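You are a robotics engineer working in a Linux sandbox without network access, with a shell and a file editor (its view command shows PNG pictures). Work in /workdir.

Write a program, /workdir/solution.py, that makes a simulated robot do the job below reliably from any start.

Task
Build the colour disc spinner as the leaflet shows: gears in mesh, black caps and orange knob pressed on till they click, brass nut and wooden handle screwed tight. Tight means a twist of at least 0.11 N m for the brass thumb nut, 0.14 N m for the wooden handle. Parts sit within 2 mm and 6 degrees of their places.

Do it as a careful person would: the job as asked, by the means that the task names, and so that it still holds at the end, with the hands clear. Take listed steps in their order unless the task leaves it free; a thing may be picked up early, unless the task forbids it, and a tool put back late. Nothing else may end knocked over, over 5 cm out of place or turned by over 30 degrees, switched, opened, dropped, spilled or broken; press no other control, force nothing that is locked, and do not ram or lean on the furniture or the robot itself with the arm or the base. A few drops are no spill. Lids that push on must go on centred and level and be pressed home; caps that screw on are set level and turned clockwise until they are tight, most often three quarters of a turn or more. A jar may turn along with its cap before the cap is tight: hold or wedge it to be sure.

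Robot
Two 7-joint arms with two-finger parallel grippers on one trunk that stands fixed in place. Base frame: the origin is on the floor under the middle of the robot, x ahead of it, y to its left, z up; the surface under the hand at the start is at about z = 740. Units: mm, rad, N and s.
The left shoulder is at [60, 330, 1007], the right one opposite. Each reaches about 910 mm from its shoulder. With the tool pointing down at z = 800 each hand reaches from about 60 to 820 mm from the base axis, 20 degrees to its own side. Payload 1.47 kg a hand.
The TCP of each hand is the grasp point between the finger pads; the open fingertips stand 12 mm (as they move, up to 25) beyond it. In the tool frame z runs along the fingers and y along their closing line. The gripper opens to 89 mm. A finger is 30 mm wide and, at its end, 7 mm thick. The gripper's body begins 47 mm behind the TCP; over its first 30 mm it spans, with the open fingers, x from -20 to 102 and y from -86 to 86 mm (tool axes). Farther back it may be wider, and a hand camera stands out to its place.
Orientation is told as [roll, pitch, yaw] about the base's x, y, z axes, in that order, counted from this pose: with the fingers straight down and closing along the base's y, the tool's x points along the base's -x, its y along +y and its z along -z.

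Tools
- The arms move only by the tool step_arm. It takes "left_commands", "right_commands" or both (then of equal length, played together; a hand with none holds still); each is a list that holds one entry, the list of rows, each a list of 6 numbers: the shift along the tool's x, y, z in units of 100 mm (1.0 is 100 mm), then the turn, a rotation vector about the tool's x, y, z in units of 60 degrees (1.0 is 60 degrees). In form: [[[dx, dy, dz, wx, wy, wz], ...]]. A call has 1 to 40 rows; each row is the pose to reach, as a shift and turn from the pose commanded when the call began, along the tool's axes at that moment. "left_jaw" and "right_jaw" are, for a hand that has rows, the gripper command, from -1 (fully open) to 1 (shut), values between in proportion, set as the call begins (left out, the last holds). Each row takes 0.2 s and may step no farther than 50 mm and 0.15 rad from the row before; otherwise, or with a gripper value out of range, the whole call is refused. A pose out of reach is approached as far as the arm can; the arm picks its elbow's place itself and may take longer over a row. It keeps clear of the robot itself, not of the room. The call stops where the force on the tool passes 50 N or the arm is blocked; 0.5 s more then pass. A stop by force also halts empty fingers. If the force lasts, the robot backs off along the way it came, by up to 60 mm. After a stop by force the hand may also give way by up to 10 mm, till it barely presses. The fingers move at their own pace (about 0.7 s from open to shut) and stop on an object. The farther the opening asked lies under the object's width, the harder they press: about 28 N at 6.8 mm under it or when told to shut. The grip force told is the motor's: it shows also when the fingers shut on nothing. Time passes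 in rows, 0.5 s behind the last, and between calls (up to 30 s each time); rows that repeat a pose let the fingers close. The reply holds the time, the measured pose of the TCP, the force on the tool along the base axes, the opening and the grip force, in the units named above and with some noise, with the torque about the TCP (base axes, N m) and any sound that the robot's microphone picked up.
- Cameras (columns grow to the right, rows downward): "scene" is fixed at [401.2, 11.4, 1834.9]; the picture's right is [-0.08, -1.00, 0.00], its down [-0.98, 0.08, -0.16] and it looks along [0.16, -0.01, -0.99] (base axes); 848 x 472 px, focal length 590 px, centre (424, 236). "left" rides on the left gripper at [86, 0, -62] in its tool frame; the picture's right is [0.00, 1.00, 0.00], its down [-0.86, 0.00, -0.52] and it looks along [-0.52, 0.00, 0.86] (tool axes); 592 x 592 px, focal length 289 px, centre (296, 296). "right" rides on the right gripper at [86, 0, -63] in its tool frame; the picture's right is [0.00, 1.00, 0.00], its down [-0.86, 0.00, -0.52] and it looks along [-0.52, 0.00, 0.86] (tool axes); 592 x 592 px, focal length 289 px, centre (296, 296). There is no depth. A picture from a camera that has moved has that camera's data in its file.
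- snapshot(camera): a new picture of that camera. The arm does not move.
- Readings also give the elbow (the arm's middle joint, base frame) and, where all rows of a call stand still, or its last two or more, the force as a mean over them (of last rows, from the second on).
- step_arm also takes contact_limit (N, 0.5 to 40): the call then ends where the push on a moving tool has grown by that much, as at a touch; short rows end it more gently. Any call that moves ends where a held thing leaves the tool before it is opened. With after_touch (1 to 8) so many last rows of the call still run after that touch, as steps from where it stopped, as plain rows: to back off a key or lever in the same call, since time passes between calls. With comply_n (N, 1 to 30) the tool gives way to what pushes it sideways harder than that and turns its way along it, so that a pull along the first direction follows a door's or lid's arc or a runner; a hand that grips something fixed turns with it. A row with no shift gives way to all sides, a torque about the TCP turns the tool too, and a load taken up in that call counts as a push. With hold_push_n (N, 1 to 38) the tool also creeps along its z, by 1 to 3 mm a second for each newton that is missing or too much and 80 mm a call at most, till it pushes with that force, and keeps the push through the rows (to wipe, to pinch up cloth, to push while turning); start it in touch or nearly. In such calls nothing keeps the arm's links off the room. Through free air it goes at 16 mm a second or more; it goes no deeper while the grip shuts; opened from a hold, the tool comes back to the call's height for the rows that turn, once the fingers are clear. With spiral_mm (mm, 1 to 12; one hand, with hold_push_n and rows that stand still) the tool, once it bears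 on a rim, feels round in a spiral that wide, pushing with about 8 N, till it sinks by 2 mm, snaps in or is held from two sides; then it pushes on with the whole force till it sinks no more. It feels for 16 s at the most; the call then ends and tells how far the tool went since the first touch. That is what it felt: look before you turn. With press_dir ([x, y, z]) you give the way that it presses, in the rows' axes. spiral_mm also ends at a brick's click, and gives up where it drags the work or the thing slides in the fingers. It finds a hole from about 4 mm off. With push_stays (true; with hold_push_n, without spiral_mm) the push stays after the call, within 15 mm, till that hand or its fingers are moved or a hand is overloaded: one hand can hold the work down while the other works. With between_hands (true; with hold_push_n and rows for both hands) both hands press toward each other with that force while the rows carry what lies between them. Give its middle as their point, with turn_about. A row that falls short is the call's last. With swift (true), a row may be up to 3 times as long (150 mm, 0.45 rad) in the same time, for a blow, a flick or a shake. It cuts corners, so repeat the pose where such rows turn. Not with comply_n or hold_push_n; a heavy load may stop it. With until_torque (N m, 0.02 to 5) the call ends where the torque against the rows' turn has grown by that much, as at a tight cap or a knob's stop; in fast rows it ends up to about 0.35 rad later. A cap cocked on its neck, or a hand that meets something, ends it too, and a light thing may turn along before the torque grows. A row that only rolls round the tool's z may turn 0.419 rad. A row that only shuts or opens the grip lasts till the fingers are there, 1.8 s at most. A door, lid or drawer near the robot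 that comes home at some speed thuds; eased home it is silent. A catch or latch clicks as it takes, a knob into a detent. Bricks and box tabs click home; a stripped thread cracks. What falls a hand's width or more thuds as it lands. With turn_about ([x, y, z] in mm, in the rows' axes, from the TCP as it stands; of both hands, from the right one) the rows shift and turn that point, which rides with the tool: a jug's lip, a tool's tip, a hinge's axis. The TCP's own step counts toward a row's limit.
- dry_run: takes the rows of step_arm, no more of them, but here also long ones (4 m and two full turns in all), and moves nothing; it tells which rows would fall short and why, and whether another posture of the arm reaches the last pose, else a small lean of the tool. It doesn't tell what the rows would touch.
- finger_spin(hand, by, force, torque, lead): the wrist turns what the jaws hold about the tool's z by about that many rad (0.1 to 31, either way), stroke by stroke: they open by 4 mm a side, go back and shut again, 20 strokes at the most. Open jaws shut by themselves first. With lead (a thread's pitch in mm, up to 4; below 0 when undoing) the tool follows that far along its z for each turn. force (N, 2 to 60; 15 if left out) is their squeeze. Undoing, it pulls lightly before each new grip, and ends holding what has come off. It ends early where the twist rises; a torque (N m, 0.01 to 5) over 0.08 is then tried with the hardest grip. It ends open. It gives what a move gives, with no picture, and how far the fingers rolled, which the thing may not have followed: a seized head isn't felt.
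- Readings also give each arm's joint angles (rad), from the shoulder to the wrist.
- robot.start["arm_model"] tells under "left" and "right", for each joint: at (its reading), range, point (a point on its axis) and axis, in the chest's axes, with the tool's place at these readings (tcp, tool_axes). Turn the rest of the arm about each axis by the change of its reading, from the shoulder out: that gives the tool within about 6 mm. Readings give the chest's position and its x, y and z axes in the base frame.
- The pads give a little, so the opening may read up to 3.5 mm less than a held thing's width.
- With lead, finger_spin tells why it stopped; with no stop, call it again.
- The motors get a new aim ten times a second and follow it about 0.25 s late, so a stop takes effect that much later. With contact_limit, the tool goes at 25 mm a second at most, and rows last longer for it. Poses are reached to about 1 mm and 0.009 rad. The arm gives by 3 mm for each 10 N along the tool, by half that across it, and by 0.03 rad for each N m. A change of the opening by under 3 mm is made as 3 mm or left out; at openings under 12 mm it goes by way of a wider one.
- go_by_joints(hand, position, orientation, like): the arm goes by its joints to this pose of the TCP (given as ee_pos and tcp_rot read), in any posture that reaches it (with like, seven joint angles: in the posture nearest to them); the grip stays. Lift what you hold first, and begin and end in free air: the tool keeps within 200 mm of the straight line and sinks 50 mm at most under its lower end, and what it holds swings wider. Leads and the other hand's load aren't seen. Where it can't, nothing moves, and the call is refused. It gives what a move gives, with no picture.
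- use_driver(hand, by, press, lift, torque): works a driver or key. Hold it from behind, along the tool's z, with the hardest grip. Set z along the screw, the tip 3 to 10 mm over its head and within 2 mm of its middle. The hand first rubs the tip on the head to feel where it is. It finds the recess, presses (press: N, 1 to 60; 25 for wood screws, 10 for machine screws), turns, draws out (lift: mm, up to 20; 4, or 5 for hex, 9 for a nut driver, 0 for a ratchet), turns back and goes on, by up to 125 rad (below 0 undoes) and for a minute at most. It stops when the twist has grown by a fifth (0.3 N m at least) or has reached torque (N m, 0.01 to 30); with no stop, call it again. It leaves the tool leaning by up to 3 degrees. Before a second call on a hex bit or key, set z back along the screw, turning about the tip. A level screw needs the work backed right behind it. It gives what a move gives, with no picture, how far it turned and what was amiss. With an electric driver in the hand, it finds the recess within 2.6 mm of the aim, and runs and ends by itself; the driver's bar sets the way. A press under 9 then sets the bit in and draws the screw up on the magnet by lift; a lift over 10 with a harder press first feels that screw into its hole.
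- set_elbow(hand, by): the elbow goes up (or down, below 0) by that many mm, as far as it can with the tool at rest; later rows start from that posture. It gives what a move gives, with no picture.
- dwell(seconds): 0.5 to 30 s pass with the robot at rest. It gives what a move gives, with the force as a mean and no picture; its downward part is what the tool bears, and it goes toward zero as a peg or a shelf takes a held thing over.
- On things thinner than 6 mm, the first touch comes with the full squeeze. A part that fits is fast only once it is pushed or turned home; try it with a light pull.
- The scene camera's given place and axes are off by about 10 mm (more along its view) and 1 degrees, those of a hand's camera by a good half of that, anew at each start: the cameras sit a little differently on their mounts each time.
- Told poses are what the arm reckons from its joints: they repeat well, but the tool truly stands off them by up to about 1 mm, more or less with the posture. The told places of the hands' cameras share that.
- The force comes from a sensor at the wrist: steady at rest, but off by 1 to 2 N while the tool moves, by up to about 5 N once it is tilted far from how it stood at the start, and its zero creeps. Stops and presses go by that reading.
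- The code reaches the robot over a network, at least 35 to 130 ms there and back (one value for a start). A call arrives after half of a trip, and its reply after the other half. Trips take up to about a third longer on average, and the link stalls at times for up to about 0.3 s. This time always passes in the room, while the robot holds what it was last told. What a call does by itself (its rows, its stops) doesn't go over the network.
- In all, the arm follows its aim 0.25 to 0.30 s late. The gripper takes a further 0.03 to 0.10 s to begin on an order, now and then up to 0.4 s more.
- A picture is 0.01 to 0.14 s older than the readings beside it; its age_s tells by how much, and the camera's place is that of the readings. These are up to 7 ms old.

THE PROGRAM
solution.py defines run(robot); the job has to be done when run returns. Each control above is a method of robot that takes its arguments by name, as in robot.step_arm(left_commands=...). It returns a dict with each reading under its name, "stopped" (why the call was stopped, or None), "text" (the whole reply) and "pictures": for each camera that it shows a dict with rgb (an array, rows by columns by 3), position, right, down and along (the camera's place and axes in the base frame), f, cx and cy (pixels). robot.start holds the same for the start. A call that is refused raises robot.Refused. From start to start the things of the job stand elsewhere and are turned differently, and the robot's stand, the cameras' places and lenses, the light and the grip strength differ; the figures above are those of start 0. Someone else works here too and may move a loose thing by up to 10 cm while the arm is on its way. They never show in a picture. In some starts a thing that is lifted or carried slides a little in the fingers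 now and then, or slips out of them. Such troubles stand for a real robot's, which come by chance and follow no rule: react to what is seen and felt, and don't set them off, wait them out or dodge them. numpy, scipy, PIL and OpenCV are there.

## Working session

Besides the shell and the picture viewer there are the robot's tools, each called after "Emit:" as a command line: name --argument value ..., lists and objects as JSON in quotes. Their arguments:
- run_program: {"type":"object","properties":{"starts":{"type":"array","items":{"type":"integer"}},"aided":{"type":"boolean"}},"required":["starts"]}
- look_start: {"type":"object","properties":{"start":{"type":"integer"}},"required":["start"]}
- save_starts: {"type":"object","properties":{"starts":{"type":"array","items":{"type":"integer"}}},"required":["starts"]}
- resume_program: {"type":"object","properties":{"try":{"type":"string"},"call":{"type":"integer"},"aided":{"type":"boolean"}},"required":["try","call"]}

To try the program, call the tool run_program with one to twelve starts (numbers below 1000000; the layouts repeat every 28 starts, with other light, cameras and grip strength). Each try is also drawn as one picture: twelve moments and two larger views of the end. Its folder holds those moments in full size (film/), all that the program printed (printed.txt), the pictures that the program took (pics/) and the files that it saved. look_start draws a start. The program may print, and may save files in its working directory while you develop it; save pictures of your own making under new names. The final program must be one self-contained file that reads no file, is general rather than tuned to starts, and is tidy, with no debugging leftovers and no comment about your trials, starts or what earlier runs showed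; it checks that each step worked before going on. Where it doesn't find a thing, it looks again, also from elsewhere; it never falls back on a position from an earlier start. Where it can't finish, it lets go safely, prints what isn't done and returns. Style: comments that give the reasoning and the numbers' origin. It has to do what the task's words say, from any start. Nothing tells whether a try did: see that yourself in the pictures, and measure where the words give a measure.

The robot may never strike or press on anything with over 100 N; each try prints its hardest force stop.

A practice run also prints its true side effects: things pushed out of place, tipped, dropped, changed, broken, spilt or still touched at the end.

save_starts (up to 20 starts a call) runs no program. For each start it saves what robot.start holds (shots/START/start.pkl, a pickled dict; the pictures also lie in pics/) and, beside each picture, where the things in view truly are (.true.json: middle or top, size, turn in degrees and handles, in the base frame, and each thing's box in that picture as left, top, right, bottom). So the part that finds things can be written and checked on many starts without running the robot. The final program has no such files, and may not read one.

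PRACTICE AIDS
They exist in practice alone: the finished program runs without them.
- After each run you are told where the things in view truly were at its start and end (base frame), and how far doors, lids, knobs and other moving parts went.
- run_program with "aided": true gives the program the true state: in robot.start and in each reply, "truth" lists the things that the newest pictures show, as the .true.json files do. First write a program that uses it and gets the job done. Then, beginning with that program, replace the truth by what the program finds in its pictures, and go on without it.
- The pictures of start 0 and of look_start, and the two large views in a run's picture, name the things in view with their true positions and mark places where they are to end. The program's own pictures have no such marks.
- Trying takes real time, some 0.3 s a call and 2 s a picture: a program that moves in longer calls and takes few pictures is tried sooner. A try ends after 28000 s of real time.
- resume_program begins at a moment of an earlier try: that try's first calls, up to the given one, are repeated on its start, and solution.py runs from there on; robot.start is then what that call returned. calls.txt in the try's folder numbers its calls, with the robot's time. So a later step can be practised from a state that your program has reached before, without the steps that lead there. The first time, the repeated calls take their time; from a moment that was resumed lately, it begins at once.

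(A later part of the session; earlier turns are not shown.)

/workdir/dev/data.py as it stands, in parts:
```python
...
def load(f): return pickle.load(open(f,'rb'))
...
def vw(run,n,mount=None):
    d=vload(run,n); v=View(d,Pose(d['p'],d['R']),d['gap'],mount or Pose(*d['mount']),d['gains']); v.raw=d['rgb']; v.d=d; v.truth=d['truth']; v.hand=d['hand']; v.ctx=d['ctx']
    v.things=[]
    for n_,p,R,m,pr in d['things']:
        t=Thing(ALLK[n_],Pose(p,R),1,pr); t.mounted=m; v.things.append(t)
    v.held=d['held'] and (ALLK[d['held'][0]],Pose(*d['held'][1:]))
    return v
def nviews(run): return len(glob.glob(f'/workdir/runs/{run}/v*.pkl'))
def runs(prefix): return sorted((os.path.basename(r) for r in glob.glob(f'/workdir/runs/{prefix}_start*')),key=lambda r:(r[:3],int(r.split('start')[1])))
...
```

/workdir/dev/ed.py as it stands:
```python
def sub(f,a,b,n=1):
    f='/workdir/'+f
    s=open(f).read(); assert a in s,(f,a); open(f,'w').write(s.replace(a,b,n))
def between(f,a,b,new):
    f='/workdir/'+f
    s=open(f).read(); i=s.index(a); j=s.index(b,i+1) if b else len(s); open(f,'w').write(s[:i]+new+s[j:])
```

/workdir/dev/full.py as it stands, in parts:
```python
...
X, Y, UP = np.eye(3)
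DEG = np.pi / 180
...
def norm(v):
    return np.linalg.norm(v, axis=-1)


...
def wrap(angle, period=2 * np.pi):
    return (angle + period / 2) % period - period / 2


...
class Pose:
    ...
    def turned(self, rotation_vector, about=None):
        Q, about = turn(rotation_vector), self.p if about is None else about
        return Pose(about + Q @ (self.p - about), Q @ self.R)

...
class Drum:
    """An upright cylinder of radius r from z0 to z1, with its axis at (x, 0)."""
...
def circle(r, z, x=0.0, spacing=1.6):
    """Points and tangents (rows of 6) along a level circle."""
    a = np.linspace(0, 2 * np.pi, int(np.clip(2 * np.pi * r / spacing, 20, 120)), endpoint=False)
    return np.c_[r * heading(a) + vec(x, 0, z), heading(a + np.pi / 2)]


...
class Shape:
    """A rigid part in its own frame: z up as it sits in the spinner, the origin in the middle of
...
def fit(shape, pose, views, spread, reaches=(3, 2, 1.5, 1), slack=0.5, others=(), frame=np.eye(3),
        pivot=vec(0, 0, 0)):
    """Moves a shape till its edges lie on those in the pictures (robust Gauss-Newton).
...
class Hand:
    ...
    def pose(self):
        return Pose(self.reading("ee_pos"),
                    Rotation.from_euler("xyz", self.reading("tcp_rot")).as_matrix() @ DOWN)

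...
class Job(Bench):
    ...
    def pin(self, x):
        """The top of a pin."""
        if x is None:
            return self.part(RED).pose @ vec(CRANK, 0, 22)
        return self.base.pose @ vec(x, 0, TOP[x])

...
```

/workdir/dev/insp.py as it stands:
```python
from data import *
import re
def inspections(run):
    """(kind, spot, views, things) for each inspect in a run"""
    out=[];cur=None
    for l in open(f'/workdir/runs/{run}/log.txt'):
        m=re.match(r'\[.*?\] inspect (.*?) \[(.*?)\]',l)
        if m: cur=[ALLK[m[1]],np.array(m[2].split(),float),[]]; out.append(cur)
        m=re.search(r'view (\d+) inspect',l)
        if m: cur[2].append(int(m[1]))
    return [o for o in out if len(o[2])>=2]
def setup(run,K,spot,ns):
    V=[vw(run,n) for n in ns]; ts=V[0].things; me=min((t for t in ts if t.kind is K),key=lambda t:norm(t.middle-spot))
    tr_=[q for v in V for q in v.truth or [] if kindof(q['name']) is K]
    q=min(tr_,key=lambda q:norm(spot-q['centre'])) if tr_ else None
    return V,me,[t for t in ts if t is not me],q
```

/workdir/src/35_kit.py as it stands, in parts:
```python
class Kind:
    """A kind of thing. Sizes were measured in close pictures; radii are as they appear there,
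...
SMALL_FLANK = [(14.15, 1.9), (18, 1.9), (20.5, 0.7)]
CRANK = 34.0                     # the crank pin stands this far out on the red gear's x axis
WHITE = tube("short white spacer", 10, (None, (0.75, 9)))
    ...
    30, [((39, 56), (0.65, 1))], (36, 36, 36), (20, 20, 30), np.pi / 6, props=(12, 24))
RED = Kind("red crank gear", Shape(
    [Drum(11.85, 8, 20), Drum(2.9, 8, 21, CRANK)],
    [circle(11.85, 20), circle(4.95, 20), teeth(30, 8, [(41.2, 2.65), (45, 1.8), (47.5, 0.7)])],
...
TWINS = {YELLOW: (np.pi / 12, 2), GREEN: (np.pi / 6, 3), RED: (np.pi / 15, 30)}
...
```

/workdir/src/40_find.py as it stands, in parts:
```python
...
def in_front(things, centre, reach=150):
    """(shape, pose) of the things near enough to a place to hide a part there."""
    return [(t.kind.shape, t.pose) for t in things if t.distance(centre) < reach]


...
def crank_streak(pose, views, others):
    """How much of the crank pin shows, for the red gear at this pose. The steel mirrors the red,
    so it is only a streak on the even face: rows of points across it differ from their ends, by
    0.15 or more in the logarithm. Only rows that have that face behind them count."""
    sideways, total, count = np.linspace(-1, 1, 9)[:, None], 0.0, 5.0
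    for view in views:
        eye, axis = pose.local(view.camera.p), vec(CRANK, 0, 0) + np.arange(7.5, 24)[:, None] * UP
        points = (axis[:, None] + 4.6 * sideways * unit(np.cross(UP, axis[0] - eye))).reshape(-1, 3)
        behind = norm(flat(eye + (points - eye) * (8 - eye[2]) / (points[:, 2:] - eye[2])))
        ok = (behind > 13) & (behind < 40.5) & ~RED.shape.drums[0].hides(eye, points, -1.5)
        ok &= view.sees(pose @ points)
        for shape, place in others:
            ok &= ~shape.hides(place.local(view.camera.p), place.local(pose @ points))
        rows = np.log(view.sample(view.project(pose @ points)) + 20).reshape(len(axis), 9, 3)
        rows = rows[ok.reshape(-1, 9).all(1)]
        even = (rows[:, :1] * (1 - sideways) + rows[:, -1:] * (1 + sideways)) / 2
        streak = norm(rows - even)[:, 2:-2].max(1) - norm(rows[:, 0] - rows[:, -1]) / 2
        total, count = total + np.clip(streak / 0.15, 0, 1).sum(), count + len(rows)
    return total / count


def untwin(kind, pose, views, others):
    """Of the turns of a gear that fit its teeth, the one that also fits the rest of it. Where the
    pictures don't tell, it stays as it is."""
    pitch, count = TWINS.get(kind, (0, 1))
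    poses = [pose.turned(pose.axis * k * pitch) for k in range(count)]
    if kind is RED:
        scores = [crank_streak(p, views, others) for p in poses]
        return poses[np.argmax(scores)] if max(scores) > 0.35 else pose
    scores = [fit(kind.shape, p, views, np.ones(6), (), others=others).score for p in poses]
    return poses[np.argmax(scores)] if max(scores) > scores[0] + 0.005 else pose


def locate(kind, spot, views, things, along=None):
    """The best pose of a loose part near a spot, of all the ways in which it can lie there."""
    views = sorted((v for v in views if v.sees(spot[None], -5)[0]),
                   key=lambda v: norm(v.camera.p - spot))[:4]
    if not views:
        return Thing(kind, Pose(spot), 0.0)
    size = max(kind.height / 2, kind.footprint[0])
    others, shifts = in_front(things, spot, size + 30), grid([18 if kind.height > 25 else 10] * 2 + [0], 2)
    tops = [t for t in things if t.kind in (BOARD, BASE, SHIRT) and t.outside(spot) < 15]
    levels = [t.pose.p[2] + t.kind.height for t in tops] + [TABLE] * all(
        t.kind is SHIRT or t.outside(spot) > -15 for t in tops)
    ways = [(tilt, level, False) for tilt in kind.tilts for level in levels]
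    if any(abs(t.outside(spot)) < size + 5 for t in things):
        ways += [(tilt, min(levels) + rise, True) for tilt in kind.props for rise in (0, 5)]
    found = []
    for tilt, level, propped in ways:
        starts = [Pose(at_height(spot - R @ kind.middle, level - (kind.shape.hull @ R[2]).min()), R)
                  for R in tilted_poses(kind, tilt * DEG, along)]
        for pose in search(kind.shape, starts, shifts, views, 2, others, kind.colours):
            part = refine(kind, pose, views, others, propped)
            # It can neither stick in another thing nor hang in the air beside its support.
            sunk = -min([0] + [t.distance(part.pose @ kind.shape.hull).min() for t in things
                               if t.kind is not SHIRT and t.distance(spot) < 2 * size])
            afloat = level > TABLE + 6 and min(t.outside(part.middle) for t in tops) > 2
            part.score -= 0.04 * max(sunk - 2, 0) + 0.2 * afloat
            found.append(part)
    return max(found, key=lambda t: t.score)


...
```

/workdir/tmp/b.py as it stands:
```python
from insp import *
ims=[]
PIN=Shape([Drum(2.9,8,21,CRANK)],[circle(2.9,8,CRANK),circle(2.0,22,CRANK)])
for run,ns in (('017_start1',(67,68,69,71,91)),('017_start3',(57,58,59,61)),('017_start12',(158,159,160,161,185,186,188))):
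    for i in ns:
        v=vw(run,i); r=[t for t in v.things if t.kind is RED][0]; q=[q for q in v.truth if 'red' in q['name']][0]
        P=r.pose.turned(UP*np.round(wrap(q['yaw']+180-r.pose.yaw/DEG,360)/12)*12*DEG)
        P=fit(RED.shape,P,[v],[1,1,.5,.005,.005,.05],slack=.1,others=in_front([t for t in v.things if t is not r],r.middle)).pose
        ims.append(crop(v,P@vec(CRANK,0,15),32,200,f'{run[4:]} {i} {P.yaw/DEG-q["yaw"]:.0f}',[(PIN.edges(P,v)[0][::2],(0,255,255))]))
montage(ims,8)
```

View /workdir/tmp/s.png

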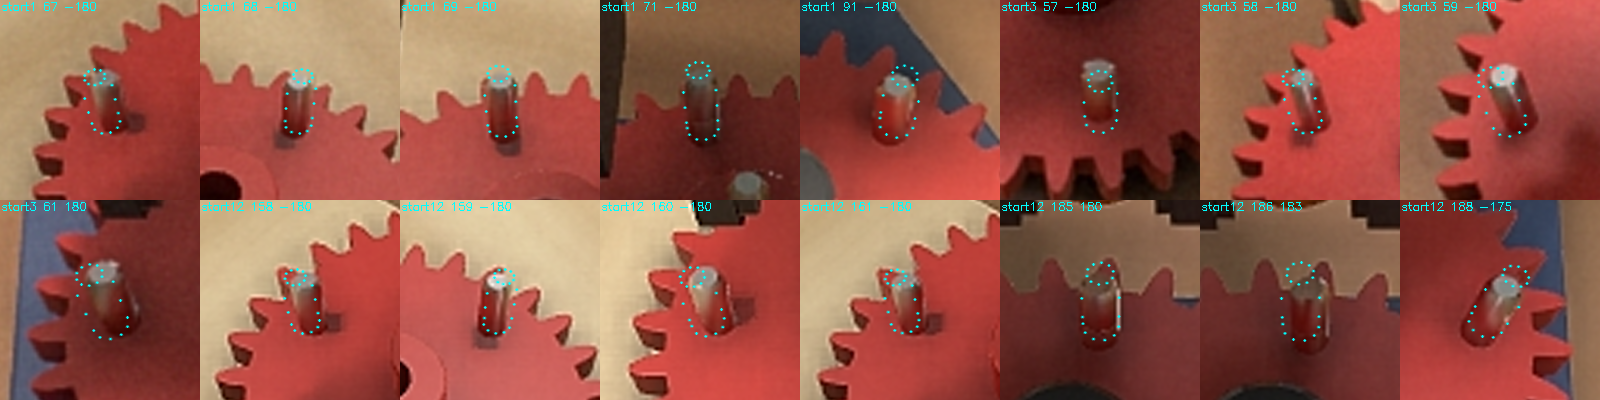

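```bash
cd /workdir; sed -i 's/^CRANK = 34.0 /CRANK = 32.0 /' src/35_kit.py; sed -i 's/np.clip(streak \/ 0.15, 0, 1)/np.clip(streak \/ 0.4, 0, 1)/' src/40_find.py; dev/py tmp/b.py; dev/py tmp/a.py | cut -c1-90
```

```text
1 n=2 tilt 0 best 0.84 nb 0.25 far 0.11 err 0
4 n=3 tilt 0 best 0.86 nb 0.31 far 0.06 err 0
7 n=1 tilt 0 best 0.59 nb 0.30 far 0.10 err -0
10 n=2 tilt 0 best 0.86 nb 0.53 far 0.15 err 0
13 n=3 tilt 0 best 0.90 nb 0.47 far 0.10 err 0
16 n=3 tilt 0 best 0.82 nb 0.32 far 0.05 err -0
19 n=5 tilt 0 best 0.87 nb 0.13 far 0.03 err 0
22 n=4 tilt 18 best 0.71 nb 0.19 far 0.05 err 0
25 n=3 tilt 0 best 0.81 nb 0.31 far 0.03 err 0
016_start3 28 inspect None best 0.63 nb 0.40 far 0.06 err 0
017_start1 67 inspect None best 0.63 nb 0.38 far 0.14 err 0
017_start1 68 inspect None best 0.62 nb 0.18 far 0.05 err 0
017_start1 69 take None best 0.64 nb 0.24 far 0.12 err 0
017_start1 71 confirm None best 0.50 nb 0.11 far 0.11 err 0
017_start1 91 aim_at orange knob best 0.43 nb 0.27 far 0.05 err 12 <<<<
017_start3 32 inspect None best 0.64 nb 0.39 far 0.09 err 0
017_start3 57 inspect None best 0.63 nb 0.55 far 0.16 err 0
017_start3 58 inspect None best 0.47 nb 0.42 far 0.26 err 0
017_start3 59 take None best 0.74 nb 0.61 far 0.67 err 0
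017_start3 61 confirm None best 0.72 nb 0.44 far 0.35 err 1
017_start3 79 confirm None best 0.55 nb 0.14 far 0.15 err 6 <<<<
017_start12 158 inspect None best 0.62 nb 0.49 far 0.04 err -0
017_start12 159 inspect None best 0.64 nb 0.31 far 0.06 err -0
017_start12 160 take None best 0.41 nb 0.37 far 0.10 err -0
017_start12 161 inspect None best 0.61 nb 0.50 far 0.05 err -0
017_start12 162 inspect None best 0.64 nb 0.18 far 0.03 err -0
017_start12 163 take None best 0.64 nb 0.24 far 0.04 err -0
017_start12 165 confirm None best 0.64 nb 0.11 far 0.06 err 0
017_start12 169 aim_at black cap best 0.50 nb 0.02 far 0.03 err 0
017_start12 170 confirm None best 0.29 nb 0.04 far 0.05 err 0
017_start12 178 confirm None best 0.47 nb 0.04 far 0.04 err -0
017_start12 185 aim_at orange knob best 0.56 nb 0.12 far 0.05 err 0
017_start12 186 aim_at orange knob best 0.66 nb 0.20 far 0.06 err 3
017_start12 188 confirm None best 0.69 nb 0.55 far 0.09 err 5
017_start12 189 confirm None best 0.64 nb 0.42 far 0.11 err -6 <<<<
017_start12 190 take None best 0.28 nb 0.07 far 0.03 err 5
017_start12 192 confirm None best 0.69 nb 0.53 far 0.01 err 9 <<<<
017_start12 193 confirm None best 0.68 nb 0.00 far 0.66 err -51 <<<<
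```

View /workdir/tmp/s.png

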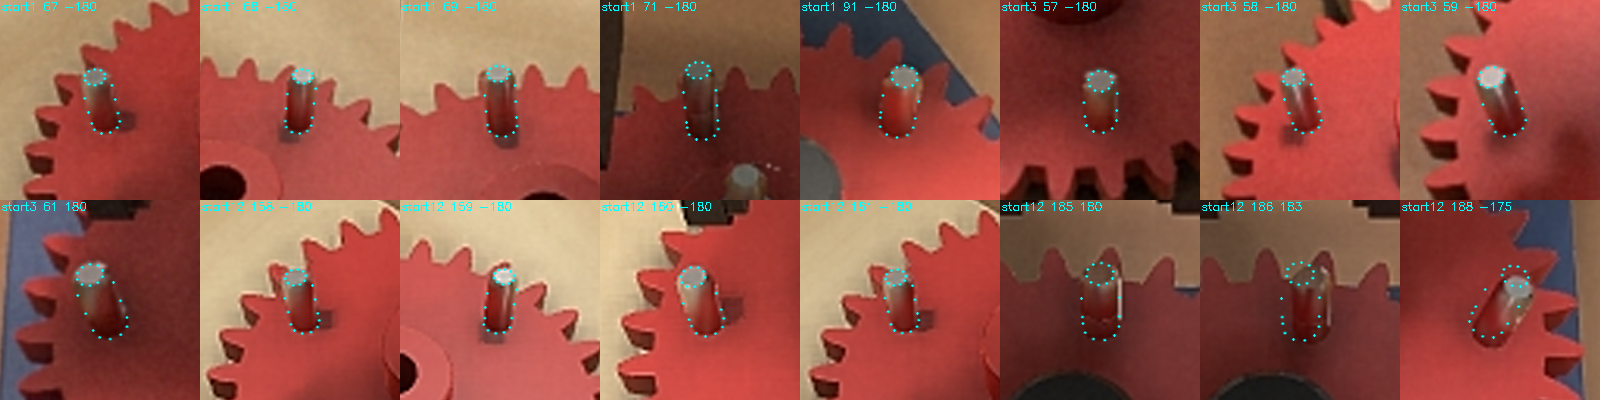

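```bash
cd /workdir; cat > tmp/c.py <<'E'
from ed import *
sub('src/35_kit.py','''RED = Kind("red crank gear", Shape(
    [Drum(11.85, 8, 20), Drum(2.9, 8, 21, CRANK)],''','''CRANK_PIN = Shape([Drum(2.9, 8, 21, CRANK)], [circle(2, 22, CRANK)])
RED = Kind("red crank gear", Shape(
    [Drum(11.85, 8, 20), *CRANK_PIN.drums],''')
between('src/40_find.py','def untwin(','def locate(','''def find_crank(pose, views, others):
    """Of the 30 turns of the red gear that fit its teeth, the one that also fits its crank pin.
    None if the pin isn't to be seen."""
    poses = [pose.turned(pose.axis * k * RED.period) for k in range(30)]
    streaks = [crank_streak(p, views, others) for p in poses]
    likely = [(streak + fit(CRANK_PIN, p, views, np.ones(6), (), others=others).score, k)
              for k, (p, streak) in enumerate(zip(poses, streaks)) if streak > 0.25]
    return poses[max(likely)[1]] if likely else None


def untwin(kind, pose, views, others):
    """Of the turns of a gear that fit its teeth, the one that also fits the rest of it. Where the
    pictures don't tell, it stays as it is."""
    if kind is RED:
        return find_crank(pose, views, others) or pose
    pitch, count = TWINS.get(kind, (0, 1))
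    poses = [pose.turned(pose.axis * k * pitch) for k in range(count)]
    scores = [fit(kind.shape, p, views, np.ones(6), (), others=others).score for p in poses]
    return poses[np.argmax(scores)] if max(scores) > scores[0] + 0.005 else pose


''')
E
dev/py tmp/c.py; cat > tmp/a.py <<'E'
from insp import *
for run in runs('016')+runs('017'):
    out=[]
    for i in range(nviews(run)):
        d=load(f'/workdir/runs/{run}/v{i:03d}.pkl'); q=[q for q in d['truth'] or [] if 'red' in q['name']]
        if d['ctx']=='survey' or not q or not any(t[0]==RED.name and norm(t[1]-d['p'])<120 for t in d['things']): continue
        v=vw(run,i); r=[t for t in v.things if t.kind is RED][0]; q=q[0]
        oth=in_front([t for t in v.things if t is not r],r.middle)+([(v.held[0].shape,v.tool@v.held[1])] if v.held else [])
        P=r.pose.turned(UP*wrap(q['yaw']+180-r.pose.yaw/DEG,12)*DEG); P=fit(RED.shape,P,[v],[1,1,.5,.005,.005,.05],slack=.1,others=oth).pose
        c=find_crank(P,[v],oth)
        if c: out.append(f"{i}:{wrap(c.yaw/DEG-q['yaw']-180,360):.0f}({crank_streak(c,[v],oth):.2f},{fit(CRANK_PIN,c,[v],np.ones(6),(),others=oth).score:.2f})")
    print(run,*out)
E
dev/py tmp/a.py
```

```text
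016_start1
016_start3 28:0(0.60,0.41)
016_start14
017_start0
017_start1 67:0(0.67,0.56) 68:0(0.62,0.72) 69:0(0.64,0.68) 71:0(0.48,0.63) 91:0(0.27,0.63)
017_start3 32:0(0.55,0.47) 57:0(0.60,0.41) 58:0(0.67,0.67) 59:0(0.74,0.70) 61:0(0.70,0.54) 79:-0(0.63,0.57)
017_start9
017_start12 158:-0(0.64,0.57) 159:-0(0.64,0.70) 160:-0(0.44,0.57) 161:-0(0.63,0.57) 162:-0(0.64,0.69) 163:-0(0.64,0.62) 165:0(0.64,0.71) 169:0(0.44,0.66) 170:0(0.29,0.00) 178:0(0.42,0.49) 185:0(0.54,0.40) 186:-0(0.70,0.48) 188:-0(0.71,0.59) 189:-0(0.67,0.66) 190:-0(0.38,0.64) 192:0(0.69,0.60) 193:0(0.69,0.51)
017_start14
```

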